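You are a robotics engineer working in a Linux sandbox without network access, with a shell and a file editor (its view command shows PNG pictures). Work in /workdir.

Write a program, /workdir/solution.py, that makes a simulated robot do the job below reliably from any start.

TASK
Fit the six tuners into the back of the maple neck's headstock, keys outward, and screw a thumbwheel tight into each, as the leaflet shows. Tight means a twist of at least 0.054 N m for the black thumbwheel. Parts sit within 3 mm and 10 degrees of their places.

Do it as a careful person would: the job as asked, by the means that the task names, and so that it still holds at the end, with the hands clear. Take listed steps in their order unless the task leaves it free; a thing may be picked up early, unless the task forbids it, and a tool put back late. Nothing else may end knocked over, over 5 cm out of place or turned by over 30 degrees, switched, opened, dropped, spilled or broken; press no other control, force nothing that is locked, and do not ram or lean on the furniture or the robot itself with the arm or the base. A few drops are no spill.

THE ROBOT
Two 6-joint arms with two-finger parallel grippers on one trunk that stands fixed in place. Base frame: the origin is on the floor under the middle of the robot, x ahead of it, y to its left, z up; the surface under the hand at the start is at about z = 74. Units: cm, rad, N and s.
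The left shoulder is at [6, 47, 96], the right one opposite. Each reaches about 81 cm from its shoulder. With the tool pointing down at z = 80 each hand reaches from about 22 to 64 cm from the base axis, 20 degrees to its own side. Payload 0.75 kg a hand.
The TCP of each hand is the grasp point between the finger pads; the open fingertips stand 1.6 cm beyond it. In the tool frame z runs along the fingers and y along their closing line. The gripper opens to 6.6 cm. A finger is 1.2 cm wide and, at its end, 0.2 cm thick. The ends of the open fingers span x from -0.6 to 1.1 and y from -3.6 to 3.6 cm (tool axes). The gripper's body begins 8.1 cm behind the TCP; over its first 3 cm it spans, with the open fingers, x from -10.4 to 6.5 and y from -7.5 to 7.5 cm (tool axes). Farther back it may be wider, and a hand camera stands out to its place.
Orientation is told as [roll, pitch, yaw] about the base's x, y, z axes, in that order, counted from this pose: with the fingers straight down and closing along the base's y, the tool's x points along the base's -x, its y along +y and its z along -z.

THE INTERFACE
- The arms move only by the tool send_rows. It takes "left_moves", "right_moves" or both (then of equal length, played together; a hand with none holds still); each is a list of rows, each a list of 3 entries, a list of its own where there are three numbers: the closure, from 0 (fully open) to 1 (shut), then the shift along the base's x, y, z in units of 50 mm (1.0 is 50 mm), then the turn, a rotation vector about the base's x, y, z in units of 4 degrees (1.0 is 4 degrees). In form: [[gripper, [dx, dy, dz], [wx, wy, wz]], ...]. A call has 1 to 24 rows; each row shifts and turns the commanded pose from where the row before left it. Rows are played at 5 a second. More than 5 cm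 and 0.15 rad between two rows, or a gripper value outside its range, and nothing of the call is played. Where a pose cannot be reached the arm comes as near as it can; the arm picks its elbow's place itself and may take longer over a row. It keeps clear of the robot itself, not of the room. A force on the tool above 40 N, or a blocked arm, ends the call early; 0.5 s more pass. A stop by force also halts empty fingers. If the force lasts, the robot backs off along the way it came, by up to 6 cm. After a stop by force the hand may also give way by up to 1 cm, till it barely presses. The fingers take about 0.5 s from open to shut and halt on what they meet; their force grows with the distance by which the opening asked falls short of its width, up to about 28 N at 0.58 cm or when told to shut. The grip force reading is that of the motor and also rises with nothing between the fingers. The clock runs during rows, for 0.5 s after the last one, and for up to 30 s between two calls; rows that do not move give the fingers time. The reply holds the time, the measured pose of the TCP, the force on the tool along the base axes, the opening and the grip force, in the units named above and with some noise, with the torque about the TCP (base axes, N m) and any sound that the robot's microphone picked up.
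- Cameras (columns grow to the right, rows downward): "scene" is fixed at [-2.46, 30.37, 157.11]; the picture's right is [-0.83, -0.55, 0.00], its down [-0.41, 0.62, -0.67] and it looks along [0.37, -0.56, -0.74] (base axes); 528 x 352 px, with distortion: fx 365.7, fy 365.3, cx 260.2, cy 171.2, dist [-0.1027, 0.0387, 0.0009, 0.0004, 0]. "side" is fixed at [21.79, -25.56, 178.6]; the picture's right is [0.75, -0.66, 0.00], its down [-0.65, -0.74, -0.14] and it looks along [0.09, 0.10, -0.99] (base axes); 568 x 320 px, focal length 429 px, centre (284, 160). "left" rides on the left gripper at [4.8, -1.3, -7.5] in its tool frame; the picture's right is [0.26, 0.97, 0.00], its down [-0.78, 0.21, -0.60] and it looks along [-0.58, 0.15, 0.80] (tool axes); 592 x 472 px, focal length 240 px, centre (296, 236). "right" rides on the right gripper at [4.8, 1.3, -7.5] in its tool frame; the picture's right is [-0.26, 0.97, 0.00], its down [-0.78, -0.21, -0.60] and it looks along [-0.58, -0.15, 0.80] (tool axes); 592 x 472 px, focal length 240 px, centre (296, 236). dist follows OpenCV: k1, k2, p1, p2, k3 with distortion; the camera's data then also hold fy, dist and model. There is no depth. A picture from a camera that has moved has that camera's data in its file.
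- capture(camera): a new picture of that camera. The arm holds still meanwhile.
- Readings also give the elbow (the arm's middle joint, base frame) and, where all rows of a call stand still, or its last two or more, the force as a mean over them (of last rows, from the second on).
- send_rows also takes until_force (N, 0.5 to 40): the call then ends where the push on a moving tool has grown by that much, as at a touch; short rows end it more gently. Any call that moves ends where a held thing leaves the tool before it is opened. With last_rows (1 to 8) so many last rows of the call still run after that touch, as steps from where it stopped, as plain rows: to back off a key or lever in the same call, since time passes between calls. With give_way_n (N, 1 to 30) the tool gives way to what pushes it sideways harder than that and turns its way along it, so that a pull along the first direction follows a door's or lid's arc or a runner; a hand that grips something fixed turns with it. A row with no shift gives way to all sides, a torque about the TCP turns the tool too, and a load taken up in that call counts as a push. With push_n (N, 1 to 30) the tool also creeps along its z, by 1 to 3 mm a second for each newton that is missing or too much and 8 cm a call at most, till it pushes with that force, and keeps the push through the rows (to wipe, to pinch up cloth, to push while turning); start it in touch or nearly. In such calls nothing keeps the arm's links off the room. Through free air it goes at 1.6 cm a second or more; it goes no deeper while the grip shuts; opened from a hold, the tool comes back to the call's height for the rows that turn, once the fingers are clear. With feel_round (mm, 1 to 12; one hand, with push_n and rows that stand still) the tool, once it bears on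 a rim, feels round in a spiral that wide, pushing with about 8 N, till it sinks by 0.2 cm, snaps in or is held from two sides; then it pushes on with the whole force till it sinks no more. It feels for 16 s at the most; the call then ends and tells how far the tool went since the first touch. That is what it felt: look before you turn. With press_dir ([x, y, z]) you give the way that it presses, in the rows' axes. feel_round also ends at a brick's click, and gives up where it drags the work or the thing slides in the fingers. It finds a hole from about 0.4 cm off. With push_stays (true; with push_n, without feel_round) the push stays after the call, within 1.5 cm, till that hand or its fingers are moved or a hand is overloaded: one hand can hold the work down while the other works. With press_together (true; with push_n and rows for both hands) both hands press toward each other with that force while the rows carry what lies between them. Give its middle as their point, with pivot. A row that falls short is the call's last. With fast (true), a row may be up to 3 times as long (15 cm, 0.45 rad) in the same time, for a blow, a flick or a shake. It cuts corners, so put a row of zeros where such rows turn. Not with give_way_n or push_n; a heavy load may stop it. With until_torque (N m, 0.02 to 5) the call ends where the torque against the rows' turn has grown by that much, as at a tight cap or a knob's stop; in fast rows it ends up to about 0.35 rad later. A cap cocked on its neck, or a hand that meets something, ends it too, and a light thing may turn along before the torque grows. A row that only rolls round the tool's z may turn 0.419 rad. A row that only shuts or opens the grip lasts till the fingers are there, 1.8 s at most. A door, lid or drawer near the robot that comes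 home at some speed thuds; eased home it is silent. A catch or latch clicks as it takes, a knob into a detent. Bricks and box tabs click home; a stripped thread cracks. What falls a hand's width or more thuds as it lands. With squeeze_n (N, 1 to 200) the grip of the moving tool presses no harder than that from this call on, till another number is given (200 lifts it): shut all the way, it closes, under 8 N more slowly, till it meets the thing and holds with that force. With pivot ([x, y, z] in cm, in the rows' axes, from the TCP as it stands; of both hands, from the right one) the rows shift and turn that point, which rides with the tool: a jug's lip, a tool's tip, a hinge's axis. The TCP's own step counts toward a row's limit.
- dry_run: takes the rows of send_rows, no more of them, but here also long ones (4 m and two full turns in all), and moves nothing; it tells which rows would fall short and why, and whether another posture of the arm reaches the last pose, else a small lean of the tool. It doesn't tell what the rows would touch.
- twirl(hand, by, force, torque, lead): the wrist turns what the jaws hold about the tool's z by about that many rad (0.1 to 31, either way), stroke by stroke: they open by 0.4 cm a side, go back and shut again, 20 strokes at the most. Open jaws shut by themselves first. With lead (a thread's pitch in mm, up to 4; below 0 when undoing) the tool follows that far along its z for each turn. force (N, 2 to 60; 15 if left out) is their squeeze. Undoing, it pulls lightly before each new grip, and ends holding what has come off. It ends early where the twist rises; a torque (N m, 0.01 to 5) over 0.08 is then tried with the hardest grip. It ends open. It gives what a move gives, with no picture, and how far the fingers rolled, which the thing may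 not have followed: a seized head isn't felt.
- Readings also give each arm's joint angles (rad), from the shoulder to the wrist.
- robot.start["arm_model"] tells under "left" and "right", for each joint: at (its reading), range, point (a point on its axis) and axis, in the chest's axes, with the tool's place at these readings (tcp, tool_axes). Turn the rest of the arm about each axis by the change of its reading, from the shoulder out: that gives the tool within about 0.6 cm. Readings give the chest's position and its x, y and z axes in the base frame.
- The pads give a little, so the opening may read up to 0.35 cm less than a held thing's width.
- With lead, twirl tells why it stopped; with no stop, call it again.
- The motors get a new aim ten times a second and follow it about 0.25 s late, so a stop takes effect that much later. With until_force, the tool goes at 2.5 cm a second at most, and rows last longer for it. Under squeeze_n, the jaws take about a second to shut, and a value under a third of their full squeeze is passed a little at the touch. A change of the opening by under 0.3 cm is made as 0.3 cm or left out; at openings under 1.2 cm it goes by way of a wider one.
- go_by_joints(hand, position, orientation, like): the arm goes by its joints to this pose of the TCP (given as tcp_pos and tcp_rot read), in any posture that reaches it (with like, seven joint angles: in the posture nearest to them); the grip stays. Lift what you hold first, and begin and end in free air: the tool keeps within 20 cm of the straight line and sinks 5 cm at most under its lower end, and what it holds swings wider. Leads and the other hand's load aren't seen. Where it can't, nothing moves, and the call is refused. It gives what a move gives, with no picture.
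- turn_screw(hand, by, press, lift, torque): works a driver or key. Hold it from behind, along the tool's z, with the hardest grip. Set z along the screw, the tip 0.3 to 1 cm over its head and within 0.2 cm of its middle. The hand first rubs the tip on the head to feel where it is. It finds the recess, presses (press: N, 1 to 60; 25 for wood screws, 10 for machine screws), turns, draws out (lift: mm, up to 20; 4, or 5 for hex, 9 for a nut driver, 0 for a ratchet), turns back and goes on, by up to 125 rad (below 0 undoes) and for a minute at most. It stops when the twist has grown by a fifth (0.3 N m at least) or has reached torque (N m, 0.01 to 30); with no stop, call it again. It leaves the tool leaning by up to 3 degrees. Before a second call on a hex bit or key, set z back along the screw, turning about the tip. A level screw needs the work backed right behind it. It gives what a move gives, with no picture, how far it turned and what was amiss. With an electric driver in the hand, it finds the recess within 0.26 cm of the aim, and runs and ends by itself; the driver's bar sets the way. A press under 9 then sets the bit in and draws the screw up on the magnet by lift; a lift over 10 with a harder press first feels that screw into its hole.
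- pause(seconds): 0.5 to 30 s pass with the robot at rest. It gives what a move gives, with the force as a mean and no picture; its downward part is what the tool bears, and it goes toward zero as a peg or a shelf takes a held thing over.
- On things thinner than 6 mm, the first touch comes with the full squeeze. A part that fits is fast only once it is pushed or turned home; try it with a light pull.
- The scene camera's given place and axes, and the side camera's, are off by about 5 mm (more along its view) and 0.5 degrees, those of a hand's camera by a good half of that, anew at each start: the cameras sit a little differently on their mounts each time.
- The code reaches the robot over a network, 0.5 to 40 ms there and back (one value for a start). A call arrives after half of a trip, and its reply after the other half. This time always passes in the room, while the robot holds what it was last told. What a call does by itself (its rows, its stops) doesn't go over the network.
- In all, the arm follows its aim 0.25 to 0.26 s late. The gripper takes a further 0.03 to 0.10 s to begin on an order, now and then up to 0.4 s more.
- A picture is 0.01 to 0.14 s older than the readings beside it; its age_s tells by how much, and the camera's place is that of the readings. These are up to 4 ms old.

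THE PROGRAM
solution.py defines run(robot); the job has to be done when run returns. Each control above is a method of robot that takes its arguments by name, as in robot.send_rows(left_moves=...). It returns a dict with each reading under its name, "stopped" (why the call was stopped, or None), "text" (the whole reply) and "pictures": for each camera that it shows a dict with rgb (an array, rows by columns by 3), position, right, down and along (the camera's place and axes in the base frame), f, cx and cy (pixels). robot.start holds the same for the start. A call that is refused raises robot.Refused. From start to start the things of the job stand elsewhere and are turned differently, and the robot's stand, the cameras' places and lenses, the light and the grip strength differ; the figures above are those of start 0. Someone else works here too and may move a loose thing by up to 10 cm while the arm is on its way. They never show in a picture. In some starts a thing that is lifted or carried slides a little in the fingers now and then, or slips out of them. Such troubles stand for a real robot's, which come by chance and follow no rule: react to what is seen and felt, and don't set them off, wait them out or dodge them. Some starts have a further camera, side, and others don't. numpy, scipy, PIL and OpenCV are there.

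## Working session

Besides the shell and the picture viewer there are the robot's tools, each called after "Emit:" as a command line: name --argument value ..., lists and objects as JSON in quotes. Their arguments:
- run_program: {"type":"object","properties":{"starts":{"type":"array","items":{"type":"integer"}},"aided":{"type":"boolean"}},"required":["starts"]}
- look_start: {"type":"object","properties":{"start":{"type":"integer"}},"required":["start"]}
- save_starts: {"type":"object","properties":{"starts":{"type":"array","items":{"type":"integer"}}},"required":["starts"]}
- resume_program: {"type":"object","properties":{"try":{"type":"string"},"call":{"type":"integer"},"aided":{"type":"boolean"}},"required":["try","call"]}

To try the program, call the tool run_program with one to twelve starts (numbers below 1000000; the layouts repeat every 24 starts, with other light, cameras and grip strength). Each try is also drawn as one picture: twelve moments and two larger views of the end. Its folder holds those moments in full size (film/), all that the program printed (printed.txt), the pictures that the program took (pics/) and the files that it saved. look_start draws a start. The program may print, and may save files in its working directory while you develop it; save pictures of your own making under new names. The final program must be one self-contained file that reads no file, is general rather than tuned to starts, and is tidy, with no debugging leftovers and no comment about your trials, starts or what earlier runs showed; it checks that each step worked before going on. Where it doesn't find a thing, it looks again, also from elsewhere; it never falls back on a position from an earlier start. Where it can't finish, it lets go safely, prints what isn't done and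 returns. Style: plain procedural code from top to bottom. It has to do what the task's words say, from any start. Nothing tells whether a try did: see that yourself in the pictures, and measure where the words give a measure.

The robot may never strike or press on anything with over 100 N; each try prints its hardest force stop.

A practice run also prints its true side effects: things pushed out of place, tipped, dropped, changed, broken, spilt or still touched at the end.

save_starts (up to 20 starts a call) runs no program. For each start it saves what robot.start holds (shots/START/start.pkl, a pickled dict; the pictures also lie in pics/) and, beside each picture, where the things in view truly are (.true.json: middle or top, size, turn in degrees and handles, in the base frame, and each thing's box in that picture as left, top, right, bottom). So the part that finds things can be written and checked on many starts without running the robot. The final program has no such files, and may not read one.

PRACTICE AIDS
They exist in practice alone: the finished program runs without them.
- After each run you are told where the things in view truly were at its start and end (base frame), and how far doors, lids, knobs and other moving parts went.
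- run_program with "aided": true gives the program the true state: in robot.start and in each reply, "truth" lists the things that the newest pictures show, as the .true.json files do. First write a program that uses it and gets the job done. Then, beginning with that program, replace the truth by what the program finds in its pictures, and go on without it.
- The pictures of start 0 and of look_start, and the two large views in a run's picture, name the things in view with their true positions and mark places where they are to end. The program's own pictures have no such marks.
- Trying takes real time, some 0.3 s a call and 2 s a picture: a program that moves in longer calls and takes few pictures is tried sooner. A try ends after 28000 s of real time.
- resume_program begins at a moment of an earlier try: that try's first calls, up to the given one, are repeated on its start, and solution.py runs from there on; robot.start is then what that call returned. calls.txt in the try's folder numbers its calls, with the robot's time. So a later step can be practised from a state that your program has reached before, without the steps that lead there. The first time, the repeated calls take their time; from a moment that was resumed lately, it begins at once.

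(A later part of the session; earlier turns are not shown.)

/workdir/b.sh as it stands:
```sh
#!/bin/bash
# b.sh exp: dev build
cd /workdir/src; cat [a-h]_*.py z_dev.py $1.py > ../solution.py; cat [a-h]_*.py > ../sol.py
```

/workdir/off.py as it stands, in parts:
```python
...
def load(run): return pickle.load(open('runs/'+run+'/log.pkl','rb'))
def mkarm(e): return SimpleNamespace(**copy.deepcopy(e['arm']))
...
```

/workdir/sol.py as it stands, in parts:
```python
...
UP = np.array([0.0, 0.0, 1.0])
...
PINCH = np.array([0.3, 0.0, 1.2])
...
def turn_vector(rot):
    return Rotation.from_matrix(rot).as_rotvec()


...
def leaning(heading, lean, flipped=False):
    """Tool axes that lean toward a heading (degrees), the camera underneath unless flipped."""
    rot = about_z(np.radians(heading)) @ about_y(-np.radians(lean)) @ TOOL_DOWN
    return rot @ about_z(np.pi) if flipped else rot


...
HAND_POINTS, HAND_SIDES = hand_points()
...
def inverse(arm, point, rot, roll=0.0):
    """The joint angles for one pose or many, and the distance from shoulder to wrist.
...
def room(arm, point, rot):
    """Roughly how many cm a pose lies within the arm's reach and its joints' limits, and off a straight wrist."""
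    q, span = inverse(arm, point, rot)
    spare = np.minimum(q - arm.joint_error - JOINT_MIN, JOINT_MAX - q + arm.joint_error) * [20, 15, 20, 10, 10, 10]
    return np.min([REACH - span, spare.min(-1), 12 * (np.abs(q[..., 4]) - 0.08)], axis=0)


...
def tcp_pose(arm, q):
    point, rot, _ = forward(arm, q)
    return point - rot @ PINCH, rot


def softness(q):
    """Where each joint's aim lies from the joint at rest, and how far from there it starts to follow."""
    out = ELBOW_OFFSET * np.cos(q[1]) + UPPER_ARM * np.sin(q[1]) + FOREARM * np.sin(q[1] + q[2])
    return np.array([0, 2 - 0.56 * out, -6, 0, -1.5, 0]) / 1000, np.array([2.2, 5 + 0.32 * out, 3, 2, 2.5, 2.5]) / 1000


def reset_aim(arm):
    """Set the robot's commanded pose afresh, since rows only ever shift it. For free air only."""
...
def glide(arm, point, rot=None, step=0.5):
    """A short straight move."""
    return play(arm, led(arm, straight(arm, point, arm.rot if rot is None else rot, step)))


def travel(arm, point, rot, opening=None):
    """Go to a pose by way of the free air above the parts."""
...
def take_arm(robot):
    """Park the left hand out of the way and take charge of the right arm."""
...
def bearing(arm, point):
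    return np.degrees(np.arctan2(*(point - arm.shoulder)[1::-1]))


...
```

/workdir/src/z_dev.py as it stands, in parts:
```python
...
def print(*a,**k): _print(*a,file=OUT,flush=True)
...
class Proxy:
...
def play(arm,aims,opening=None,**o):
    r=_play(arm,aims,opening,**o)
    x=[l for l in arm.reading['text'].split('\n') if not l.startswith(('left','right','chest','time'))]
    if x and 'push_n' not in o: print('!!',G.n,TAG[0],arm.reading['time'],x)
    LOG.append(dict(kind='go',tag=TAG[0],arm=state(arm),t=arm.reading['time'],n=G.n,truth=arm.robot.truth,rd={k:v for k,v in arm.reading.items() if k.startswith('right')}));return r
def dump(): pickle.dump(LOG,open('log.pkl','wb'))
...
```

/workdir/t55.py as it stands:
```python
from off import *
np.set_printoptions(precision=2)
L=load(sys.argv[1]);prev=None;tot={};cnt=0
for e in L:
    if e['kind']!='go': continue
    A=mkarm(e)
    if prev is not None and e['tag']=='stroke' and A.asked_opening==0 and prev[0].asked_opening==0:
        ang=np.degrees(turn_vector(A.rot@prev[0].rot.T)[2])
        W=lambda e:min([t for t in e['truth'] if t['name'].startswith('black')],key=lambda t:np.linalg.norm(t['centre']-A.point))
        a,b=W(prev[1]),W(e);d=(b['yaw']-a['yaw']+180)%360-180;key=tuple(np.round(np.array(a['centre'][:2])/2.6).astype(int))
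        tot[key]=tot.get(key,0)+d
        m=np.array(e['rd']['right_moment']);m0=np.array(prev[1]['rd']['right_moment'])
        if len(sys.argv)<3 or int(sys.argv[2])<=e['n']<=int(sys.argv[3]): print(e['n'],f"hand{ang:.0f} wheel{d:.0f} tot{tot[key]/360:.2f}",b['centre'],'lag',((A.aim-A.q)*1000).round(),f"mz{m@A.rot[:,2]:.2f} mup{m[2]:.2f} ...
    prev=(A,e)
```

```bash
cd /workdir; python3 t55.py 027_start12 | cut -c1-100 | head -60; grep -A1 "review" runs/027_start4/out.txt | grep "w\*" | cut -c1-100
```

```text
454 hand-75 wheel-65 tot-0.18 [57.2, -0.9, 80.3] lag [  5. -25.   0.  -8.   2.  11.] mz-0.07 mup0.25
462 hand-75 wheel-75 tot-0.39 [57.2, -0.9, 80.3] lag [  1. -15. -16.   6.   2.  -4.] mz-0.10 mup0.12
468 hand-75 wheel-75 tot-0.60 [57.1, -0.9, 80.4] lag [  1. -13. -15.   4.   1.  -4.] mz-0.04 mup0.22
476 hand-75 wheel-75 tot-0.81 [57.2, -0.9, 80.3] lag [  2. -15. -11.  -4.  -1.   1.] mz-0.05 mup0.20
483 hand-75 wheel-77 tot-1.02 [57.2, -0.9, 80.4] lag [  3. -13. -10.  -9.  -3.  11.] mz-0.09 mup0.16
488 hand-75 wheel-76 tot-1.23 [57.2, -0.9, 80.2] lag [  1. -14. -23.   7.   7.  -6.] mz-0.00 mup-0.0
495 hand-74 wheel-75 tot-1.44 [57.1, -0.9, 80.2] lag [  2.  -8. -27.  11.  10. -11.] mz0.03 mup0.23 
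504 hand-75 wheel-77 tot-1.65 [57.1, -0.9, 80.1] lag [  1. -11. -22.   9.   6.  -7.] mz0.03 mup-0.05
518 hand-75 wheel-81 tot-1.88 [57.2, -0.9, 80.2] lag [  1. -18. -10.  -2.  -2.   1.] mz-0.13 mup0.23
540 hand-76 wheel-77 tot-2.09 [57.3, -0.9, 80.2] lag [  3. -16.  -7.   2.  -4.  -4.] mz0.04 mup-0.24
547 hand-75 wheel-76 tot-2.30 [57.2, -0.9, 80.1] lag [  1. -13. -23.  12.   5.  -9.] mz-0.01 mup-0.1
557 hand-76 wheel-78 tot-2.52 [57.3, -0.9, 80.2] lag [  3. -12. -17.   2.   1.  -1.] mz-0.06 mup0.21
576 hand-76 wheel-79 tot-2.74 [57.2, -0.9, 80.1] lag [  4. -15.  -5.  -3.  -6.  -0.] mz-0.06 mup-0.0
583 hand-75 wheel-74 tot-2.94 [57.3, -0.8, 80.2] lag [  5. -19.  -5.  -2.  -3.   7.] mz-0.07 mup0.23
592 hand-75 wheel-21 tot-3.00 [57.0, -0.9, 80.0] lag [  3. -23.  -5.  -4.  -4.  10.] mz-0.09 mup0.16
600 hand-75 wheel-3 tot-3.01 [56.9, -0.8, 80.0] lag [  4. -23.  -2. -12.  -3.  15.] mz-0.07 mup0.27 
650 hand-95 wheel-89 tot-0.25 [57.0, -4.8, 80.3] lag [  5. -18. -14.  -5.   3.   9.] mz-0.06 mup0.21
659 hand-95 wheel-97 tot-0.52 [57.1, -4.8, 80.3] lag [  4. -19. -11.  -2.  -2.   2.] mz-0.10 mup0.25
670 hand-95 wheel-95 tot-0.78 [57.0, -4.8, 80.2] lag [  4. -20.  -8.  -6.  -4.   7.] mz-0.06 mup0.20
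680 hand-95 wheel-94 tot-1.04 [57.1, -4.8, 80.3] lag [  5. -17.  -7.  -8.  -5.   9.] mz-0.12 mup0.22
689 hand-95 wheel-96 tot-1.31 [57.1, -4.8, 80.2] lag [  4. -16.  -8.  -5.  -6.   4.] mz-0.08 mup0.22
698 hand-95 wheel-95 tot-1.57 [57.1, -4.8, 80.2] lag [  4. -14. -12.  -2.  -2.   1.] mz-0.09 mup0.21
705 hand-95 wheel-92 tot-1.83 [57.0, -4.8, 80.2] lag [  3. -10. -21.   1.   5.  -3.] mz-0.03 mup0.13
714 hand-95 wheel-97 tot-2.10 [57.1, -4.8, 80.2] lag [  3. -13. -18.   4.   4.  -3.] mz-0.11 mup0.21
722 hand-95 wheel-98 tot-2.37 [57.1, -4.8, 80.1] lag [  3. -18. -12.   2.   1.   2.] mz-0.04 mup0.17
733 hand-95 wheel-88 tot-2.61 [57.0, -4.8, 80.1] lag [  3. -13. -14.   8.   1.  -5.] mz-0.08 mup0.02
749 hand-94 wheel-94 tot-2.88 [57.2, -4.8, 80.1] lag [  4. -14. -17.   4.   2.  -2.] mz-0.06 mup0.11
758 hand-95 wheel-47 tot-3.01 [57.0, -4.7, 80.0] lag [  4. -13. -21.   1.   4.  -2.] mz-0.07 mup0.33
768 hand-95 wheel-5 tot-3.02 [56.9, -4.7, 80.0] lag [  4. -21.  -6.  -4.  -6.   8.] mz-0.10 mup-0.07
776 hand-95 wheel-2 tot-3.02 [56.9, -4.7, 80.0] lag [  5. -19. -14.   1.   5.   5.] mz-0.06 mup-0.10
784 hand-95 wheel-4 tot-3.04 [56.8, -4.7, 80.1] lag [  6. -19. -11.  -2.   3.   6.] mz-0.15 mup0.35 
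804 hand-95 wheel-3 tot-3.04 [56.9, -4.7, 80.0] lag [  4. -14. -24.   9.  10.   2.] mz-0.19 mup0.40 
813 hand-95 wheel-4 tot-3.06 [56.8, -4.7, 80.1] lag [  5. -22.  -4.  -7.  -5.  12.] mz-0.10 mup-0.01
822 hand-95 wheel-2 tot-3.06 [56.9, -4.7, 80.0] lag [  5. -23.  -5.   1.  -3.   6.] mz-0.11 mup0.21 
833 hand-95 wheel-2 tot-3.07 [56.9, -4.7, 80.0] lag [  5. -19. -13.  -0.   3.   1.] mz-0.14 mup0.31 
841 hand-95 wheel-2 tot-3.07 [56.8, -4.7, 80.1] lag [  7. -21.  -4.  -6.  -3.   9.] mz-0.09 mup0.20 
891 hand-35 wheel-35 tot-0.10 [56.9, -8.7, 80.3] lag [  4.  -5. -33.  -6.   7.   3.] mz-0.01 mup-0.1
898 hand-36 wheel-35 tot-0.19 [56.9, -8.7, 80.4] lag [  7.  -6. -24. -16.   1.  11.] mz-0.04 mup0.22
904 hand-35 wheel-36 tot-0.29 [56.9, -8.7, 80.3] lag [  4.  -5. -31.  -7.   6.   7.] mz-0.07 mup0.24
913 hand-35 wheel-35 tot-0.39 [57.0, -8.7, 80.3] lag [  5. -20.   0.  -6. -13.  12.] mz-0.05 mup0.02
918 hand-35 wheel-34 tot-0.49 [57.0, -8.7, 80.3] lag [  5. -14. -17.  -2.   1.   1.] mz-0.08 mup-0.0
924 hand-35 wheel-37 tot-0.59 [57.0, -8.7, 80.3] lag [  3. -16. -12.  -0.  -4.   4.] mz-0.09 mup-0.2
929 hand-35 wheel-34 tot-0.68 [57.0, -8.7, 80.2] lag [  3. -17. -14.   3.  -2.   1.] mz-0.04 mup-0.1
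935 hand-35 wheel-36 tot-0.78 [56.9, -8.7, 80.3] lag [  2. -13. -23.  -1.   2.   0.] mz-0.07 mup0.21
942 hand-35 wheel-36 tot-0.88 [57.0, -8.7, 80.2] lag [  4. -18.  -8.   4.  -4.   4.] mz-0.14 mup0.22
953 hand-35 wheel-36 tot-0.98 [57.0, -8.7, 80.2] lag [  2. -17. -14.   1.  -1.   2.] mz-0.13 mup0.12
961 hand-35 wheel-29 tot-1.06 [57.0, -8.7, 80.2] lag [  3. -12. -23.   3.   4.   6.] mz-0.15 mup0.25
966 hand-35 wheel-34 tot-1.16 [57.0, -8.7, 80.2] lag [  1. -13. -20.   5.   2.   3.] mz-0.10 mup0.21
972 hand-35 wheel-35 tot-1.26 [57.0, -8.7, 80.2] lag [  2. -17. -11.   3.  -6.   2.] mz-0.15 mup0.23
977 hand-35 wheel-34 tot-1.35 [57.0, -8.7, 80.2] lag [  2.  -8. -32.   2.   8.  -8.] mz-0.08 mup0.25
984 hand-36 wheel-34 tot-1.44 [57.0, -8.7, 80.2] lag [  3. -13. -19.   2.  -0.  -6.] mz-0.09 mup-0.2
990 hand-35 wheel-35 tot-1.54 [57.0, -8.7, 80.2] lag [  0. -14. -21.   3.   2.  -1.] mz-0.07 mup-0.2
995 hand-35 wheel-33 tot-1.63 [57.0, -8.7, 80.1] lag [ -1.  -8. -35.  14.  10. -14.] mz-0.04 mup-0.2
1004 hand-35 wheel-33 tot-1.73 [57.0, -8.7, 80.2] lag [  3. -18. -11.   4.  -4.   4.] mz-0.09 mup0.0
1014 hand-35 wheel-37 tot-1.83 [57.1, -8.7, 80.2] lag [  4. -21.  -3.  -3.  -8.   6.] mz-0.13 mup0.1
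1023 hand-35 wheel-34 tot-1.92 [57.0, -8.7, 80.2] lag [  2. -23.   2.  -1. -12.  11.] mz-0.08 mup-0.
1029 hand-35 wheel-33 tot-2.01 [57.0, -8.7, 80.1] lag [  3. -14. -19.  -1.   1.   2.] mz-0.08 mup0.0
1038 hand-35 wheel-40 tot-2.12 [57.0, -8.7, 80.1] lag [  2. -18. -17.   0.   3.   3.] mz-0.07 mup0.0
1046 hand-35 wheel-33 tot-2.22 [57.0, -8.6, 80.1] lag [  1. -24.  -8.   4.  -5.   5.] mz-0.10 mup0.0
1058 hand-35 wheel-30 tot-2.30 [57.0, -8.6, 80.1] lag [  6. -25.   5.  -4. -16.  13.] mz-0.09 mup-0.
        w*[57.04 -1.52 80.13] y0 t0 s0.72 |true[ 0.04 -0.    0.17] y-27 t0
        w*[57.21 -1.43 79.97] y0 t0 s0.79 |true[-0.03  0.01  0.13] y0 t0
        w*[57.23 -5.45 80.17] y-0 t0 s0.81 |true[-0.05  0.02  0.13] y34 t0
        w*[57.2  -5.41 79.99] y-0 t0 s0.87 |true[-0.01 -0.02  0.11] y91 t0
        w*[57.17 -5.43 79.94] y-0 t1 s0.71 |true[0.01 0.   0.16] y-157 t0
        w*[57.2  -9.41 80.13] y0 t0 s0.81 |true[-0.01 -0.02  0.17] y95 t0
        w*[57.21 -9.41 80.01] y0 t0 s0.82 |true[-0.02 -0.02  0.09] y29 t0
        w*[51.82 -1.4  80.12] y-0 t0 s0.79 |true[-0.04 -0.03  0.18] y-32 t0
        w*[51.87 -1.33 79.98] y0 t0 s0.81 |true[0.01 0.   0.12] y-32 t0
        w*[51.78 -5.41 80.18] y-0 t0 s0.79 |true[ 0.   -0.02  0.12] y-40 t0
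        w*[51.79 -5.37 80.08] y0 t0 s0.81 |true[0.09 0.04 0.12] y-11 t0
        w*[51.8  -5.37 79.97] y0 t0 s0.83 |true[-0.02  0.05  0.13] y161 t0
```

```bash
cd /workdir; cat > t56.py <<'EOF'
from off import *
np.set_printoptions(precision=2)
L=load(sys.argv[1]);a,b=int(sys.argv[2]),int(sys.argv[3]);prev=None
for e in L:
    if e['kind']=='go' and a<=e['n']<=b:
        A=mkarm(e);sag,pl=softness(A.q)
        print(e['n'],e['tag'][:5],A.point,f"h{np.degrees(np.arctan2(A.rot[1,2],A.rot[0,2])):.0f} l{np.degrees(np.arccos(-A.rot[2,2])):.0f}",'q',A.q,'dq',((A.q-prev.q)*1000).round().astype(int) if prev else '','lead',((A.aim-A.q-sag)*1000).round().astype(int),'o',A.opening,f'd{A.doubt:.1f}');prev=A
EOF
python3 t56.py 027_start0 455 495; python3 t56.py 027_start0 1318 1326
```

```text
455 strok [56.91 -1.04 81.67] h82 l45 q [ 0.57  1.07  0.77  0.76  0.88 -1.2 ] dq  lead [-1  1 -4 11 -1 -7] o 2.86 d1.1
456 strok [57.01 -1.16 83.23] h82 l44 q [ 0.57  1.05  0.77  0.75  0.9  -1.18] dq [ -1 -27  -1 -19  17  19] lead [ 0  7 -6  4  2  3] o 2.86 d1.1
458 strok [56.94 -1.12 81.08] h82 l44 q [ 0.57  1.08  0.77  0.76  0.87 -1.2 ] dq [  1  34   5  19 -27 -22] lead [ 2 -6 -2 11  4 -5] o 2.86 d0.0
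459 strok [56.82 -0.98 81.42] h83 l45 q [ 0.57  1.08  0.76  0.77  0.88 -1.2 ] dq [ 0 -1 -7  3 12 -3] lead [ -2  -5 -16  12  12  -2] o 2.86 d0.1
460 strok [56.92 -1.02 80.17] h82 l45 q [ 0.57  1.1   0.77  0.78  0.86 -1.22] dq [ -1  20   4  15 -22 -21] lead [-1 -5  0  5 -1  0] o 2.86 d0.1
461 strok [56.84 -0.89 80.42] h83 l45 q [ 0.57  1.1   0.76  0.79  0.87 -1.23] dq [ 0  0 -5  5  8 -5] lead [ -1  -4 -10  -1   4   5] o 2.86 d0.1
462 strok [56.95 -0.89 80.66] h83 l45 q [ 0.57  1.1   0.76  0.78  0.87 -1.22] dq [-1  0 -8 -5  5  4] lead [ 0 -4 -2  5  0  1] o 1.76 d0.1
463 strok [57.12 -0.86 80.6 ] h3 l46 q [ 0.89  1.09  0.77 -0.78  0.85  1.3 ] dq [  327    -4    16 -1561   -23  2523] lead [ 3 14 -7  5  4  2] o 1.76 d0.1
464 strok [57.05 -0.8  80.52] h3 l45 q [ 0.89  1.09  0.77 -0.77  0.85  1.3 ] dq [-1  0 -1 10 -1  0] lead [ 4 14 -6 -6  5  2] o 2.86 d0.2
465 strok [56.89 -0.96 81.53] h82 l45 q [ 0.57  1.08  0.77  0.77  0.88 -1.2 ] dq [ -325   -18    -4  1537    29 -2499] lead [-2 -2 -4  7  2 -4] o 2.86 d0.2
466 strok [57.01 -1.04 80.38] h82 l45 q [ 0.57  1.09  0.77  0.78  0.86 -1.22] dq [ -1  18   4  11 -21 -19] lead [-2  0 -7  8  3 -3] o 2.86 d0.2
467 strok [56.84 -0.77 80.47] h82 l45 q [ 0.57  1.1   0.77  0.79  0.86 -1.22] dq [ 3  1 -1 10  1 -4] lead [-1 -1 -9  4 10  1] o 2.86 d0.2
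468 strok [56.94 -0.92 80.5 ] h82 l45 q [ 0.57  1.1   0.77  0.79  0.86 -1.23] dq [-4  0 -1  2  4 -3] lead [ -3  -1 -11  -4  11   4] o 2.86 d0.3
469 strok [57.   -0.97 80.76] h82 l45 q [ 0.57  1.09  0.76  0.78  0.87 -1.22] dq [-1 -1 -9 -9 10  7] lead [-1  0 -2  5  0 -3] o 1.76 d0.3
470 strok [57.1  -0.9  80.55] h2 l45 q [ 0.89  1.09  0.77 -0.77  0.85  1.3 ] dq [  328     0     9 -1554   -18  2518] lead [ 4 13 -4 -2  0  3] o 1.76 d0.3
471 strok [57.13 -0.73 80.81] h3 l45 q [ 0.89  1.1   0.76 -0.77  0.85  1.3 ] dq [ 1  0 -9  4  3  0] lead [ 3 13  5 -7 -3  2] o 2.86 d0.4
472 strok [56.9  -1.07 81.53] h82 l45 q [ 0.57  1.07  0.78  0.77  0.87 -1.21] dq [ -327   -26    23  1542    12 -2508] lead [ -1   5 -19   1  12   6] o 2.86 d0.4
473 strok [57.27 -0.89 81.08] h82 l45 q [ 0.57  1.09  0.75  0.78  0.87 -1.22] dq [ -1  25 -31   3  -1  -7] lead [ 2  0 13 10 -7 -6] o 2.86 d0.4
474 strok [57.29 -0.9  82.93] h82 l45 q [ 0.57  1.07  0.74  0.75  0.89 -1.18] dq [  1 -28 -11 -27  29  38] lead [ 2 -4  3  4  1 -3] o 2.86 d0.4
475 revie [55.48 -2.69 82.56] h-1 l28 q [ 0.84  1.13  0.5  -0.38  1.19  0.96] dq [  271    67  -243 -1135   298  2138] lead [  5 -14 -14  -7  11   2] o 6.55 d0.5
477 revie [56.25 -2.35 83.93] h42 l23 q [0.72 1.07 0.55 0.01 1.11 0.03] dq [-115  -63   54  394  -86 -931] lead [-3  3 -3  3  2 -4] o 6.55 d0.5
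479 revie [56.23 -3.02 83.43] h84 l33 q [ 0.59  1.08  0.6   0.49  1.11 -0.98] dq [ -136     8    54   478     4 -1008] lead [-2 -4  0  5  2  0] o 6.55 d0.5
481 strok [56.92 -0.92 81.28] h82 l45 q [ 0.57  1.08  0.76  0.78  0.87 -1.21] dq [ -19    5  159  288 -235 -227] lead [-1 -6 -1 -3  1  6] o 2.86 d0.5
482 strok [57.06 -0.95 80.37] h82 l45 q [ 0.57  1.1   0.77  0.78  0.86 -1.22] dq [  0  15   2   6 -18 -16] lead [ 1  0 -8  2  4  3] o 2.86 d0.6
483 strok [56.95 -0.85 80.44] h82 l45 q [ 0.57  1.1   0.77  0.79  0.86 -1.22] dq [ 1 -1  2  5  1 -3] lead [  4   1 -15  -3  14   6] o 2.86 d0.6
484 strok [56.91 -0.81 80.71] h83 l45 q [ 0.57  1.1   0.76  0.79  0.87 -1.23] dq [ 0  0 -9 -3 12 -1] lead [ 5  1 -6  0  2  7] o 1.79 d0.6
485 strok [57.15 -0.88 80.62] h2 l45 q [ 0.89  1.1   0.76 -0.77  0.85  1.29] dq [  325     0     6 -1557   -14  2519] lead [ 4 15 -6  0  0  5] o 1.76 d0.6
486 strok [57.2  -0.72 80.89] h3 l45 q [ 0.89  1.1   0.75 -0.77  0.86  1.29] dq [  1   2 -13   5   6  -1] lead [ 3 13  7 -5 -6  6] o 2.86 d0.7
487 strok [56.89 -0.99 81.47] h82 l45 q [ 0.57  1.08  0.77  0.77  0.88 -1.2 ] dq [ -326   -22    17  1534    15 -2487] lead [ -2   1 -12   7   5  -5] o 2.86 d0.7
488 strok [57.06 -0.99 80.14] h82 l45 q [ 0.57  1.1   0.76  0.78  0.86 -1.22] dq [ -1  26  -5  14 -20 -26] lead [-1 -5 -6  5  5  2] o 2.86 d0.7
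489 strok [56.88 -0.88 80.49] h83 l45 q [ 0.57  1.1   0.75  0.79  0.87 -1.21] dq [-1 -1 -8  4 18  8] lead [-1 -4 -9  0  5  5] o 2.86 d0.7
490 strok [57.03 -0.79 80.78] h83 l45 q [ 0.57  1.1   0.74  0.78  0.88 -1.21] dq [  0   1 -10  -1   3  -1] lead [ 4 -5 -1 -5 -4  6] o 2.86 d0.8
491 strok [57.17 -0.88 80.67] h82 l45 q [ 0.57  1.1   0.74  0.77  0.87 -1.2 ] dq [  2   0  -1 -17  -7  10] lead [ 3 -5  8  8 -1 -4] o 2.86 d0.8
492 strok [57.07 -0.77 80.78] h82 l45 q [ 0.57  1.1   0.74  0.78  0.87 -1.2 ] dq [ 0  1 -3  8  6  2] lead [ 3 -6 16 12 -1 -6] o 2.86 d0.8
493 strok [57.02 -0.74 80.78] h83 l45 q [ 0.57  1.1   0.74  0.78  0.88 -1.21] dq [ 1  1 -2  0  2 -6] lead [  3  -7  24  14  -8 -10] o 2.86 d0.8
494 strok [56.7 -0.9 80.1] h83 l45 q [ 0.57  1.1   0.76  0.79  0.87 -1.21] dq [  0  -2  25  11 -10  -6] lead [-1 -5  4  5  0 -5] o 2.86 d0.9
495 strok [56.71 -0.94 82.27] h83 l45 q [ 0.57  1.07  0.76  0.77  0.9  -1.18] dq [ -1 -35  -5 -22  32  31] lead [ 0  2  2  0 -4  3] o 2.86 d0.9
1318 surve [ 26.52 -17.58  95.2 ] h-3 l51 q [ 1.44  0.01  2.18  2.12 -1.15 -2.32] dq  lead [ -198   751 -1358   960  -251  -289] o 6.61 d0.5
1321 surve [ 26.61 -38.37  97.67] h7 l85 q [ 1.63 -0.5   3.11  1.57 -1.48 -2.16] dq [ 190 -507  923 -556 -322  162] lead [ -455   885 -1649  1509   337  -420] o 6.61 d0.6
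1324 surve [ 25.91 -32.38  96.96] h14 l72 q [ 1.54 -0.58  2.93  1.62 -1.18 -2.43] dq [ -83  -82 -174   50  298 -278] lead [0 4 6 0 2 0] o 6.61 d1.0
```

```bash
cd /workdir; cat > src/x8.py <<'EOF'
def run(robot):
    robot=Proxy(robot);arm=G.arm=take_arm(robot);np.set_printoptions(precision=1)
    for p,h,l in (([57,-1,86],2,45),([57,-1,86],82,45),([51,-5,86],0,20)):
        p=np.array(p,float);rot=leaning(h,l);arm.doubt=1
        travel(arm,p+2*UP,rot);glide(arm,p,rot);print('pose',h,l,arm.q*1000)
        for j,ds in ((2,(0,8,8,8,-8,-8,-8,-8,-8,8,8)),(4,(8,8,-8,-8,-8,8)),(0,(4,4,-4,-4,-4,4))):
            for d in ds:
                aim=arm.aim.copy();aim[j]+=d/1000;o=[]
                for rep in range(3):
                    q=arm.q.copy();play(arm,[aim]*2);o.append(((arm.q-q)*1000).round().astype(int))
                print(j,d,*o,'lead',((arm.aim-arm.q-softness(arm.q)[0])*1000).round().astype(int))
    travel(arm,np.array([36,-15,88.]),leaning(45,0));reset_aim(arm)
    rng=np.random.default_rng(0);D=[]
    pos,rot0=tcp_pose(arm,arm.aim)
    while len(D)<700:
        p=rng.uniform([23,-50,74.5],[40,16,88]);b=bearing(arm,p);rot=leaning(rng.uniform(-100,130),rng.uniform(10,65),rng.random()<.3)
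        if room(arm,p,rot)<0 or (p-rot[:,2]*21)[0]>24: continue
        t=p-rot@PINCH
        r=robot.dry_run(right_moves=[[0,((t-pos)/5).tolist(),(turn_vector(rot@rot0.T)/np.radians(4)).tolist()]])
        D.append((p,rot,r['text']))
    pickle.dump((D,arm.shoulder),open('dry.pkl','wb'))
EOF
./b.sh x8
```

```text
(no output)
```

Emit:
run_program --starts '[0]' --aided true

```text
start 0: the program ran to its end; ended at 217 s after 920 calls; force stops 0; side effects: none; picture: runs/028_start0/film.png
truly, at the start (base frame, cm): treble side tuner middle [31.5, 7.7, 75.3], turned -34.0 degrees; treble side tuner middle [40.5, -5.5, 76.6], turned -90.0 degrees; treble side tuner middle [40.5, -11.0, 76.6], turned -90.0 degrees; bass side tuner middle [41.5, 7.4, 75.3], turned -157.0 degrees; bass side tuner middle [33.1, -5.5, 76.6], turned -90.0 degrees; bass side tuner middle [33.1, -11.0, 76.6], turned -90.0 degrees; black thumbwheel middle [29.0, -15.8, 74.8], turned -2.0 degrees; black thumbwheel middle [46.5, -18.2, 74.8], turned -6.0 degrees; black thumbwheel middle [29.2, -19.9, 74.8], turned 170.0 degrees; black thumbwheel middle [29.7, -25.0, 74.8], turned -121.0 degrees; black thumbwheel middle [46.2, -30.8, 74.8], turned 15.0 degrees; black thumbwheel middle [34.4, -41.0, 74.8], turned 170.0 degrees; tuner block middle [36.8, -5.8, 75.6], turned -90.0 degrees; maple guitar neck middle [54.3, -29.2, 77.6], turned -90.0 degrees; red tape gun middle [45.7, 19.4, 76.9], turned 2.0 degrees; thumbwheel block middle [38.3, -27.0, 74.8], turned -90.0 degrees
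truly, at the end (base frame, cm): treble side tuner middle [31.5, 7.7, 75.3], turned -34.0 degrees; treble side tuner middle [40.5, -5.5, 76.6], turned -90.0 degrees; treble side tuner middle [40.5, -11.0, 76.6], turned -90.0 degrees; bass side tuner middle [41.5, 7.4, 75.3], turned -157.0 degrees; bass side tuner middle [33.1, -5.5, 76.6], turned -90.0 degrees; bass side tuner middle [33.1, -11.0, 76.6], turned -90.0 degrees; black thumbwheel middle [29.0, -15.8, 74.8], turned -2.0 degrees; black thumbwheel middle [46.5, -18.2, 74.8], turned -6.0 degrees; black thumbwheel middle [29.2, -19.9, 74.8], turned 170.0 degrees; black thumbwheel middle [29.7, -25.0, 74.8], turned -121.0 degrees; black thumbwheel middle [46.2, -30.8, 74.8], turned 15.0 degrees; black thumbwheel middle [34.4, -41.0, 74.8], turned 170.0 degrees; tuner block middle [36.8, -5.8, 75.6], turned -90.0 degrees; thumbwheel block middle [38.3, -27.0, 74.8], turned -90.0 degrees; maple guitar neck middle [54.3, -29.2, 77.6], turned -90.0 degrees; brown carton right bottom flap middle [34.8, 39.0, 74.4], turned to -0.0 degrees (shut 90.0, open 0.0)
truly, parts that move: brown carton right bottom flap turns from 90 (shut) to 0 (open) degrees: -0 at the start, -0 to -0 on the way, -0 at the end; brown carton back bottom flap turns from 90 (shut) to 0 (open) degrees: 0 at the start, 0 to 0 on the way, 0 at the end
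```

```bash
cd /workdir; sed 's/  */ /g' runs/028_start0/out.txt | head -52; python3 -c "
import pickle,collections,re
D,sh=pickle.load(open('runs/028_start0/dry.pkl','rb'));print(sh)
c=collections.Counter(re.sub(r'[-\d.]+','#',d[2])[:330] for d in D)
for k,v in c.most_common(12): print(v,k)
print([d[2] for d in D if 'short' in d[2]][:2])
"
```

```text
pose 2 45 [ 899.2 1030.3 736. -713.1 947.6 1160.4]
2 0 [ 0 0 -1 1 1 -1] [ 0 -1 0 1 0 -1] [ 0 -1 1 -1 -1 2] lead [ -1 -10 2 -10 1 5]
2 8 [ 0 0 13 -3 -6 3] [0 0 0 0 0 0] [ 0 -1 1 0 0 0] lead [-1 -9 -4 -7 7 2]
2 8 [ 1 2 3 -3 8 3] [-1 -2 2 1 -2 -1] [ 0 -1 -3 1 4 -4] lead [-1 -9 3 -5 -3 4]
2 8 [-1 -1 14 -5 -7 8] [0 0 0 0 0 0] [ 0 -1 1 0 0 0] lead [ 0 -7 -4 -1 4 -3]
2 -8 [ 0 1 -5 3 6 -3] [ 0 -2 5 -3 -5 3] [-1 0 -2 2 -1 -2] lead [ 0 -6 -10 -2 4 -1]
2 -8 [ 0 1 -20 5 6 -8] [ 1 1 -2 -3 2 3] [-1 -3 5 0 -4 1] lead [ 0 -5 -1 -5 0 4]
2 -8 [ 0 4 -13 3 6 -2] [ 0 -2 4 -2 -4 2] [ 0 -1 2 -1 -1 1] lead [ 0 -5 -3 -5 -1 2]
2 -8 [ 0 2 -10 -1 4 -1] [ 0 -2 3 -2 -3 2] [ 0 0 -1 1 1 0] lead [ 0 -4 -3 -2 -2 2]
2 -8 [ 0 0 -6 0 -2 3] [ 0 0 -2 1 1 -1] [ 0 -1 0 1 0 0] lead [ 0 -3 -2 -4 -1 -1]
2 8 [0 0 0 0 0 0] [0 0 0 0 0 0] [ 0 -1 3 0 -2 0] lead [ 0 -2 2 -4 1 -1]
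2 8 [ 0 1 -2 4 3 -2] [ 0 0 0 2 0 -2] [ 0 -1 1 0 0 0] lead [ 0 -3 11 -9 -1 2]
4 8 [ 0 1 6 -2 3 1] [ 0 0 0 2 1 -2] [ 0 0 1 0 -1 0] lead [ 0 -3 4 -9 4 3]
4 8 [ 0 -1 2 -9 5 5] [ 1 2 -3 0 3 0] [ 0 0 1 0 -1 0] lead [ 0 -4 5 1 4 -2]
4 -8 [ 0 -1 1 2 2 -1] [ 0 0 -1 0 1 -1] [ 1 0 0 -3 0 3] lead [-1 -3 4 1 -6 -4]
4 -8 [ -1 -2 7 3 -15 -2] [ 0 2 -4 0 3 0] [0 0 1 0 0 1] lead [ 0 -3 0 -2 -3 -2]
4 -8 [ 0 -1 2 1 -4 0] [ 0 -1 2 1 -2 -1] [ 0 0 1 -3 -1 2] lead [ 0 0 -4 -2 -3 -3]
4 8 [ 0 0 0 3 1 -2] [ 0 2 -6 1 4 -1] [ 0 1 -2 1 1 -1] lead [ 0 -2 4 -6 -1 1]
0 4 [ 0 0 -1 0 1 0] [0 0 1 0 0 0] [ 0 -1 2 -1 1 1] lead [ 3 -1 1 -4 -3 -1]
0 4 [ 4 0 0 1 -1 -2] [0 0 0 0 0 0] [ 0 0 -1 0 0 0] lead [ 3 -1 3 -5 -3 2]
0 -4 [ 0 -1 1 0 0 0] [ 0 0 1 0 -1 0] [ 0 0 -1 3 1 -3] lead [-1 -1 2 -8 -3 4]
0 -4 [-3 -1 10 -3 -9 2] [ 0 -1 8 -7 -4 8] [-1 1 -2 3 2 -3] lead [ -2 0 -12 -1 7 -3]
0 -4 [-2 -4 3 -4 -1 4] [ 0 1 -3 1 1 -2] [ 0 3 -6 1 4 -1] lead [-4 0 -6 1 3 -5]
0 4 [ 0 -1 0 2 3 -1] [ 0 -1 2 1 -2 -1] [ 1 0 0 -3 0 3] lead [ 0 2 -8 1 2 -5]
pose 82 45 [ 569.3 1018.4 746.5 715.7 944.8 -1165.8]
2 0 [0 0 0 0 0 0] [ 0 -1 1 0 0 0] [-1 2 -3 0 3 0] lead [-1 -2 -4 6 -2 2]
2 8 [ 0 0 17 5 -9 0] [0 0 0 0 0 0] [0 0 1 0 0 0] lead [ -2 -1 -13 1 7 2]
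2 8 [ 0 0 2 -5 3 4] [ 0 1 -3 0 3 -1] [ 0 -1 2 -1 -3 1] lead [-2 -1 -7 8 4 -3]
2 8 [ 0 -1 9 5 -4 -7] [ 0 0 -1 -1 1 0] [0 0 0 0 0 0] lead [-2 0 -7 4 6 4]
2 -8 [ -1 -2 -12 -3 5 8] [ 0 2 -5 -1 4 0] [ 1 -1 1 -2 -2 2] lead [-2 1 1 9 0 -6]
2 -8 [-1 1 -6 5 3 -5] [ 0 0 1 2 0 -3] [0 0 1 0 0 0] lead [ 0 1 -2 3 -2 2]
2 -8 [ 0 -1 -3 1 -4 -9] [0 0 1 0 0 0] [ 0 -1 3 0 -3 1] lead [ -1 3 -11 1 5 10]
2 -8 [ 0 1 -4 0 1 3] [ 0 1 -2 -1 1 1] [0 0 0 0 0 0] lead [ -1 2 -13 2 3 5]
2 -8 [ 0 0 -3 1 0 -2] [ 0 1 -2 -1 1 1] [ 0 1 -2 -1 0 0] lead [ -1 1 -13 3 2 5]
2 8 [ 0 -2 3 -5 1 4] [-1 1 -2 3 2 -3] [ 0 -1 1 0 0 0] lead [-1 3 -7 5 -1 4]
2 8 [ 0 2 13 5 -9 2] [ 0 0 1 0 -1 -1] [ 0 -1 1 0 0 0] lead [ -1 2 -14 -1 9 4]
4 8 [ 0 0 -11 -7 15 3] [ 1 -2 3 -1 -3 0] [0 0 0 0 0 0] lead [-2 4 -6 7 5 0]
4 8 [ 0 0 4 5 1 -1] [0 0 0 0 0 0] [-1 0 1 3 0 -3] lead [ -1 4 -12 -1 12 4]
4 -8 [ 0 -1 -3 0 1 -2] [0 0 0 0 0 0] [0 0 0 0 0 0] lead [-1 5 -9 -2 3 7]
4 -8 [ 1 1 -2 -3 -6 3] [0 0 0 0 0 0] [ 0 -1 1 0 -1 0] lead [-1 5 -8 2 2 3]
4 -8 [ 0 0 0 -1 -6 1] [-1 1 -2 2 2 -2] [ 0 -1 2 1 -2 0] lead [-1 5 -7 0 0 4]
4 8 [ 0 0 -1 -1 0 -1] [0 0 0 0 0 0] [ 0 0 -1 0 0 1] lead [-1 4 -6 3 7 5]
0 4 [ 2 -2 4 -1 -1 1] [ 0 0 1 0 -1 -1] [0 0 0 0 0 0] lead [ 1 6 -11 3 9 4]
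0 4 [ 0 1 -6 2 8 1] [ 0 -1 2 0 -1 0] [ 2 1 -2 -2 1 3] lead [ 2 5 -5 3 1 1]
0 -4 [ 0 0 -2 0 -1 -1] [0 0 1 0 0 0] [ 0 0 0 0 -1 1] lead [-2 6 -4 3 3 1]
0 -4 [-1 -1 5 -1 -4 1] [ 0 0 1 0 0 -1] [ 0 0 1 0 0 -1] lead [ -4 7 -10 4 7 2]
0 -4 [-4 2 -3 0 3 -2] [ 0 -1 1 0 -1 0] [ 0 1 -2 -1 1 2] lead [-4 6 -6 5 4 2]
0 4 [ 0 0 -1 -1 -1 1] [ 0 -1 1 0 0 0] [0 0 0 0 0 0] lead [ 0 7 -6 6 5 2]
pose 0 20 [ 833.9 890.7 832.3 -275.2 1194.5 905. ]
2 0 [0 0 0 0 1 0] [0 0 0 0 0 0] [0 0 0 0 1 0] lead [ 3 -5 4 -3 -1 4]
2 8 [ 1 -1 13 0 -5 3] [0 0 0 0 0 0] [ 1 -1 3 -2 -2 2] lead [ 2 -3 -3 0 6 -1]
2 8 [-1 1 5 2 1 -1] [ 0 1 -1 0 1 1] [ 0 -1 1 1 -1 0] lead [ 2 -4 0 -2 5 0]
[  6. -47.  96.]
439 every row is in reach
159 right hand would fall short: row # (row #: the arm would meet the robot's body; short by # cm and # rad; no clear posture reaches the last pose from here; it does with the tool turned by [#, #, #] rad about the base axes)
26 right hand would fall short: row # (row #: the arm can't take that pose from this posture; short by # cm and # rad; another posture of the arm reaches the last pose)
24 right hand would fall short: row # (row #: the arm would meet the robot's body; short by # cm and # rad; no clear posture reaches the last pose from here)
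18 right hand would fall short: row # (row #: joint # at its end (# is at the shoulder); short by # cm and # rad; another posture of the arm reaches the last pose)
15 right hand would fall short: row # (row #: the arm can't take that pose from this posture; short by # cm and # rad; no clear posture reaches the last pose from here; it does with the tool turned by [#, #, #] rad about the base axes)
12 right hand would fall short: row # (row #: joint # at its end (# is at the shoulder); short by # cm and # rad; no clear posture reaches the last pose from here; it does with the tool turned by [#, #, #] rad about the base axes)
4 right hand would fall short: row # (row #: the arm would meet the robot's body; short by # cm and # rad; another posture of the arm reaches the last pose)
3 right hand would fall short: row # (row #: the arm can't take that pose from this posture; short by # cm and # rad; no clear posture reaches the last pose from here)
["right hand would fall short: row 1 (row 1: the arm can't take that pose from this posture; short by 5.3 cm and 0.087 rad; another posture of the arm reaches the last pose)", "right hand would fall short: row 1 (row 1: the arm would meet the robot's body; short by 3.8 cm and 0.07 rad; no clear posture reaches the last pose from here; it does with the tool turned by [-0.07, 0.489, 0.157] rad about the base axes)"]
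```

```bash
cd /workdir; cat > t57.py <<'EOF'
from off import *
D,sh=pickle.load(open('runs/028_start0/dry.pkl','rb'))
arm=SimpleNamespace(shoulder=sh,joint_error=np.zeros(6))
ok=np.array(['every row' in d[2] for d in D]);body=np.array(["robot's body" in d[2] and 'no clear' in d[2] for d in D])
P=np.array([d[0] for d in D]);R=np.array([d[1] for d in D])
ext=np.array([[x,y,z] for x in(-3,3) for y in(-3,3) for z in (-21,-24)])
H=P[:,None]+np.vstack([HAND_POINTS+np.outer(HAND_SIDES*3.3,[0,1,0])])@R.transpose(0,2,1)
W=P-R[:,:,2]*21.2
best=[]
for X in np.arange(14,28,.5):
  for Z in np.arange(76,100,.5):
    for r in (0,3,4,5,6):
      hit=((H[...,0]<X)&(H[...,2]<Z)).any(1)|(np.hypot(np.maximum(W[:,0]-X,0),np.maximum(W[:,2]-Z,0))<r)
      best.append(((hit&ok).sum()+(~hit&body).sum(),X,Z,r,(hit&ok).sum(),(~hit&body).sum()))
print(sorted(best)[:8])
_,X,Z,r,_,_=sorted(best)[0]
hit=((H[...,0]<X)&(H[...,2]<Z)).any(1)|(np.hypot(np.maximum(W[:,0]-X,0),np.maximum(W[:,2]-Z,0))<r)
np.set_printoptions(precision=1)
for k in np.nonzero((hit&ok)|(~hit&body))[0][:25]: print(ok[k],P[k],W[k],inverse(arm,P[k],R[k])[0],D[k][2][70:110])
print()
for k in np.nonzero(~ok&~body&~hit)[0][:30]: print(P[k],W[k],inverse(arm,P[k],R[k])[0],D[k][2][43:160])
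EOF
python3 t57.py
```

```text
[(np.int64(29), np.float64(17.5), np.float64(83.5), 0, np.int64(11), np.int64(18)), (np.int64(30), np.float64(17.5), np.float64(83.5), 3, np.int64(12), np.int64(18)), (np.int64(30), np.float64(18.0), np.float64(83.5), 0, np.int64(16), np.int64(14)), (np.int64(30), np.float64(18.0), np.float64(83.5), 3, np.int64(16), np.int64(14)), (np.int64(31), np.float64(17.5), np.float64(83.5), 4, np.int64(13), np.int64(18)), (np.int64(31), np.float64(18.0), np.float64(83.5), 4, np.int64(17), np.int64(14)), (np.int64(32), np.float64(17.5), np.float64(83.5), 5, np.int64(14), np.int64(18)), (np.int64(32), np.float64(18.0), np.float64(83.5), 5, np.int64(18), np.int64(14))]
False [ 24.3 -45.4  86.2] [ 15.3 -54.6 103.1] [-0.7 -0.4  2.9  0.9  0.9  1. ] t's body; short by 1.8 cm and 0.157 rad;
True [35.   2.1 85.3] [19.6  9.6 97.8] [ 1.3  1.1  0.8 -0.9  1.6 -1.2] 
False [ 29.4 -18.8  77.4] [ 21.7 -16.3  97. ] [ 1.1  0.4  2.1 -0.7  0.7 -1.2] t's body; short by 0.3 cm and 0.052 rad;
False [ 23.3 -40.9  85.4] [ 10.6 -35.3 101.5] [ 1.2 -0.3  2.9 -1.   0.9 -0.8] t's body; short by 1.9 cm and 0.14 rad; 
False [ 24.1 -46.9  81.7] [ 17.1 -39.2 100.2] [ 0.6 -0.2  2.9 -0.9  0.6 -0.9] t's body; short by 4.0 cm and 0.175 rad;
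True [ 28.  -27.2  80.3] [ 15.9 -13.9  91.5] [ 1.3  0.5  2.1 -0.9  1.3  2.7] 
True [ 28.1 -30.7  79.9] [ 13.2 -25.6  94.1] [ 1.2  0.3  2.6 -1.3  0.9  2.8] 
False [ 25.  -22.3  76.1] [ 20.5 -15.4  95.6] [ 1.1  0.4  2.1 -0.5  0.9  2.5] t's body; short by 0.5 cm and 0.035 rad;
False [ 23.4 -49.1  79.1] [ 19.  -48.   99.8] [-0.1 -0.2  2.9 -0.1  0.3  0.3] t's body; short by 2.6 cm and 0.07 rad; 
True [32.9 -1.4 79.6] [21.7  8.4 94.7] [ 1.3  1.1  0.8 -0.7  1.6 -1. ] 
True [ 28.3 -45.7  81.9] [ 20.2 -31.2  95.1] [ 0.8  0.2  2.6 -1.1  1.  -0.3] 
True [ 33.7 -44.3  76.5] [ 23.7 -39.7  94.6] [ 0.4  0.2  2.7  1.2 -0.4  2.8] 
False [ 26.7 -30.3  87.3] [ 11.  -36.2 100.3] [ 1.1 -0.3  2.9  1.2 -0.6  2.6] t's body; short by 0.4 cm and 0.052 rad;
False [ 25.5 -20.7  81. ] [15.7 -8.6 95.4] [ 1.3  0.5  1.9 -0.7  1.3  2.6] t's body; short by 0.4 cm and 0.052 rad;
False [ 25.1 -23.   80.7] [18.3 -9.4 95.5] [ 1.2  0.5  1.9 -0.5  1.4  2.7] t's body; short by 0.5 cm and 0.07 rad; 
False [ 24.7 -24.3  77.1] [ 21.5 -14.1  95.4] [ 1.1  0.5  2.1 -0.4  1.1  2.7] t's body; short by 0.6 cm and 0.07 rad; 
False [ 24.3 -48.   87.7] [ 13.  -53.4 104.8] [-0.8 -0.7  2.9  0.8  0.9  1.4] t's body; short by 8.0 cm and 0.611 rad;
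True [ 33.5 -30.8  82.4] [ 19.2 -19.7  93.5] [ 1.1  0.4  2.3 -1.1  1.2 -0.5] 
False [ 24.8 -24.5  78.7] [ 21.8 -38.   94.7] [ 0.5  0.2  2.7 -1.1 -0.6  0.3] t's body; short by 0.4 cm and 0.017 rad;
True [28.8 -7.6 80.4] [22.   4.5 96.5] [ 1.3  0.9  1.1 -0.5  1.6 -0.7] 
True [ 27.3 -46.2  78.1] [ 22.1 -34.6  95. ] [ 0.7  0.2  2.7 -1.   0.7 -0.4] 
True [ 31.1 -32.7  79. ] [ 19.3 -19.3  90.5] [ 1.1  0.5  2.3 -1.   1.2 -0.3] 
False [ 26.3 -49.4  88. ] [ 11.6 -37.6  97.5] [ 1.  -0.1  3.  -1.3  1.2  2.8] t's body; short by 0.4 cm and 0.017 rad;
False [ 23.8 -34.6  79.6] [ 22.9 -28.5  99.9] [ 0.8  0.1  2.5 -0.3  0.8 -0.6] t's body; short by 0.3 cm and 0.017 rad;
True [ 35.  -28.5  78.8] [ 22.8 -24.5  95.7] [ 0.9  0.3  2.4 -1.3  0.6 -0.7] 

[ 29.9 -36.9  75.7] [ 22.  -42.1  94.7] [ 0.3  0.2  2.8 -0.4 -0.3  0.2] the arm can't take that pose from this posture; short by 5.3 cm and 0.087 rad; another posture of the arm reaches the
[ 25.9 -11.3  87.4] [ 17.8 -28.5  96.8] [ 1.   0.2  2.6 -0.2 -0.7  0.1] the arm can't take that pose from this posture; short by 4.1 cm and 0.401 rad; another posture of the arm reaches the
[29.6 -0.2 83.8] [ 20.6 -14.4  96.7] [ 1.1  0.4  2.1  0.4 -0.3 -0.3] the arm can't take that pose from this posture; short by 4.0 cm and 0.209 rad; another posture of the arm reaches the
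[ 32.2 -45.3  79.2] [ 15.6 -54.6  88.6] [-0.7  0.6  2.9 -1.1 -1.3 -0.3] the arm can't take that pose from this posture; short by 16.7 cm and 0.541 rad; no clear posture reaches the last pos
[ 36.4 -45.4  78.8] [ 18.6 -41.3  89.6] [ 0.4  0.5  2.8  0.6 -1.2  0.1] joint 6 at its end (1 is at the shoulder); short by 3.4 cm and 0.14 rad; another posture of the arm reaches the last 
[ 31.4 -48.   80. ] [ 14.  -52.   91.5] [-0.5  0.5  3.  -0.7 -1.2 -0.2] the arm can't take that pose from this posture; short by 15.4 cm and 0.489 rad; no clear posture reaches the last pos
[ 30.6 -21.1  77.6] [ 22.7 -37.   89.2] [ 0.5  0.5  2.6 -0.6 -1.  -0. ] joint 6 at its end (1 is at the shoulder); short by 0.9 cm and 0.052 rad; another posture of the arm reaches the last
[ 34.5 -34.3  82.8] [ 21.9 -39.   99.2] [ 0.5 -0.   2.7  0.3 -0.2 -0.2] the arm can't take that pose from this posture; short by 3.3 cm and 0.122 rad; another posture of the arm reaches the
[ 35.4 -26.3  82.4] [ 19.9 -34.1  94.6] [ 0.7  0.2  2.7  0.3 -0.7 -0.1] the arm can't take that pose from this posture; short by 5.7 cm and 0.384 rad; another posture of the arm reaches the
[ 31.7 -42.   76.2] [ 17.8 -50.4  89.8] [-0.3  0.5  2.9 -0.7 -1.1 -0.2] the arm can't take that pose from this posture; short by 14.0 cm and 0.384 rad; no clear posture reaches the last pos
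[ 37.9 -45.3  85.7] [ 21.3 -52.4  96.8] [-0.3  0.1  2.8 -0.9 -0.8  0.3] the arm can't take that pose from this posture; short by 12.1 cm and 0.401 rad; another posture of the arm reaches th
[24.2  6.9 82.9] [ 19.9 -10.4  94.3] [ 1.2  0.6  1.9 -0.3 -0.4  0.2] the arm can't take that pose from this posture; short by 5.9 cm and 0.262 rad; another posture of the arm reaches the
[ 28.8 -28.9  80.2] [ 18.5 -38.1  96.3] [ 0.6  0.1  2.8 -0.2 -0.5  0.1] the arm can't take that pose from this posture; short by 4.7 cm and 0.175 rad; another posture of the arm reaches the
[25.6  5.1 77.6] [22.6  1.4 98.3] [ 1.2  0.8  1.3 -0.1  0.8 -2.7] joint 6 at its end (1 is at the shoulder); short by 3.3 cm and 0.401 rad; another posture of the arm reaches the last
[ 32.7 -27.7  75.5] [ 15.7 -28.2  88.1] [ 1.1  0.6  2.6  1.1 -0.9 -0. ] joint 6 at its end (1 is at the shoulder); short by 0.6 cm and 0.035 rad; another posture of the arm reaches the last
[ 30.  -22.1  87.4] [ 20.1 -36.3  99.7] [ 0.7 -0.1  2.7 -0.5 -0.5  0.3] the arm can't take that pose from this posture; short by 3.6 cm and 0.297 rad; another posture of the arm reaches the
[ 38.  -41.8  81.8] [ 22.  -44.7  95.5] [ 0.1  0.1  2.8 -0.  -0.7  0. ] the arm can't take that pose from this posture; short by 8.8 cm and 0.314 rad; another posture of the arm reaches the
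[ 37.8 -48.3  76.3] [ 22.  -41.4  88.6] [ 0.3  0.5  2.7  0.7 -1.   0.1] joint 6 at its end (1 is at the shoulder); short by 3.1 cm and 0.122 rad; another posture of the arm reaches the last
[ 35.5 -39.9  81.2] [ 20.4 -48.9  93. ] [-0.1  0.3  2.8 -0.7 -1.   0. ] the arm can't take that pose from this posture; short by 11.5 cm and 0.401 rad; another posture of the arm reaches th
[27.9 10.  83.9] [ 23.6   2.2 103.1] [ 1.2  0.7  1.2 -0.1  0.7 -2.9] joint 6 at its end (1 is at the shoulder); short by 1.8 cm and 0.192 rad; another posture of the arm reaches the last
[27.  -0.6 87.6] [ 20.3 -17.3  98.8] [ 1.1  0.3  2.2 -0.2 -0.4  0.1] the arm can't take that pose from this posture; short by 4.5 cm and 0.279 rad; another posture of the arm reaches the
[31.3  0.1 79.4] [ 22.5 -15.9  90.1] [ 1.1  0.6  2.1  0.  -0.6 -0. ] the arm can't take that pose from this posture; short by 6.2 cm and 0.367 rad; another posture of the arm reaches the
[ 34.3 -34.8  75.5] [ 17.  -36.7  87.7] [ 0.7  0.6  2.8  0.6 -1.1  0.1] joint 6 at its end (1 is at the shoulder); short by 3.1 cm and 0.14 rad; another posture of the arm reaches the last 
[ 35.  -48.2  80.4] [ 16.4 -47.   90.6] [-0.   0.5  2.9  0.1 -1.4  0. ] joint 6 at its end (1 is at the shoulder); short by 4.5 cm and 0.175 rad; no clear posture reaches the last pose from
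[ 35.7 -28.7  75.3] [ 22.4 -38.2  88.8] [ 0.5  0.5  2.7 -0.1 -0.9 -0. ] the arm can't take that pose from this posture; short by 8.2 cm and 0.349 rad; another posture of the arm reaches the
[ 34.8 -13.4  75.8] [ 22.1 -25.1  88.2] [ 0.9  0.6  2.4  0.2 -0.8 -0.1] the arm can't take that pose from this posture; short by 5.6 cm and 0.367 rad; another posture of the arm reaches the
[ 32.  -23.2  75.3] [ 21.1 -32.1  91.2] [ 0.8  0.4  2.6  0.1 -0.6 -0. ] the arm can't take that pose from this posture; short by 5.6 cm and 0.227 rad; another posture of the arm reaches the
[25.7 -1.9 81.9] [ 17.8 -12.3  98.7] [ 1.2  0.4  2.  -1.2  0.2 -1.6] joint 6 at its end (1 is at the shoulder); short by 2.2 cm and 0.332 rad; another posture of the arm reaches the last
[ 27.5 -23.5  82.6] [ 18.4 -34.2  98.5] [ 0.8 -0.   2.7 -0.2 -0.3  0.1] the arm can't take that pose from this posture; short by 3.0 cm and 0.14 rad; another posture of the arm reaches the 
[ 23.9 -17.2  87.2] [ 17.6 -30.9 102.2] [ 1.  -0.1  2.6 -0.7 -0.2  0.6] the arm can't take that pose from this posture; short by 1.8 cm and 0.105 rad; another posture of the arm reaches the
```

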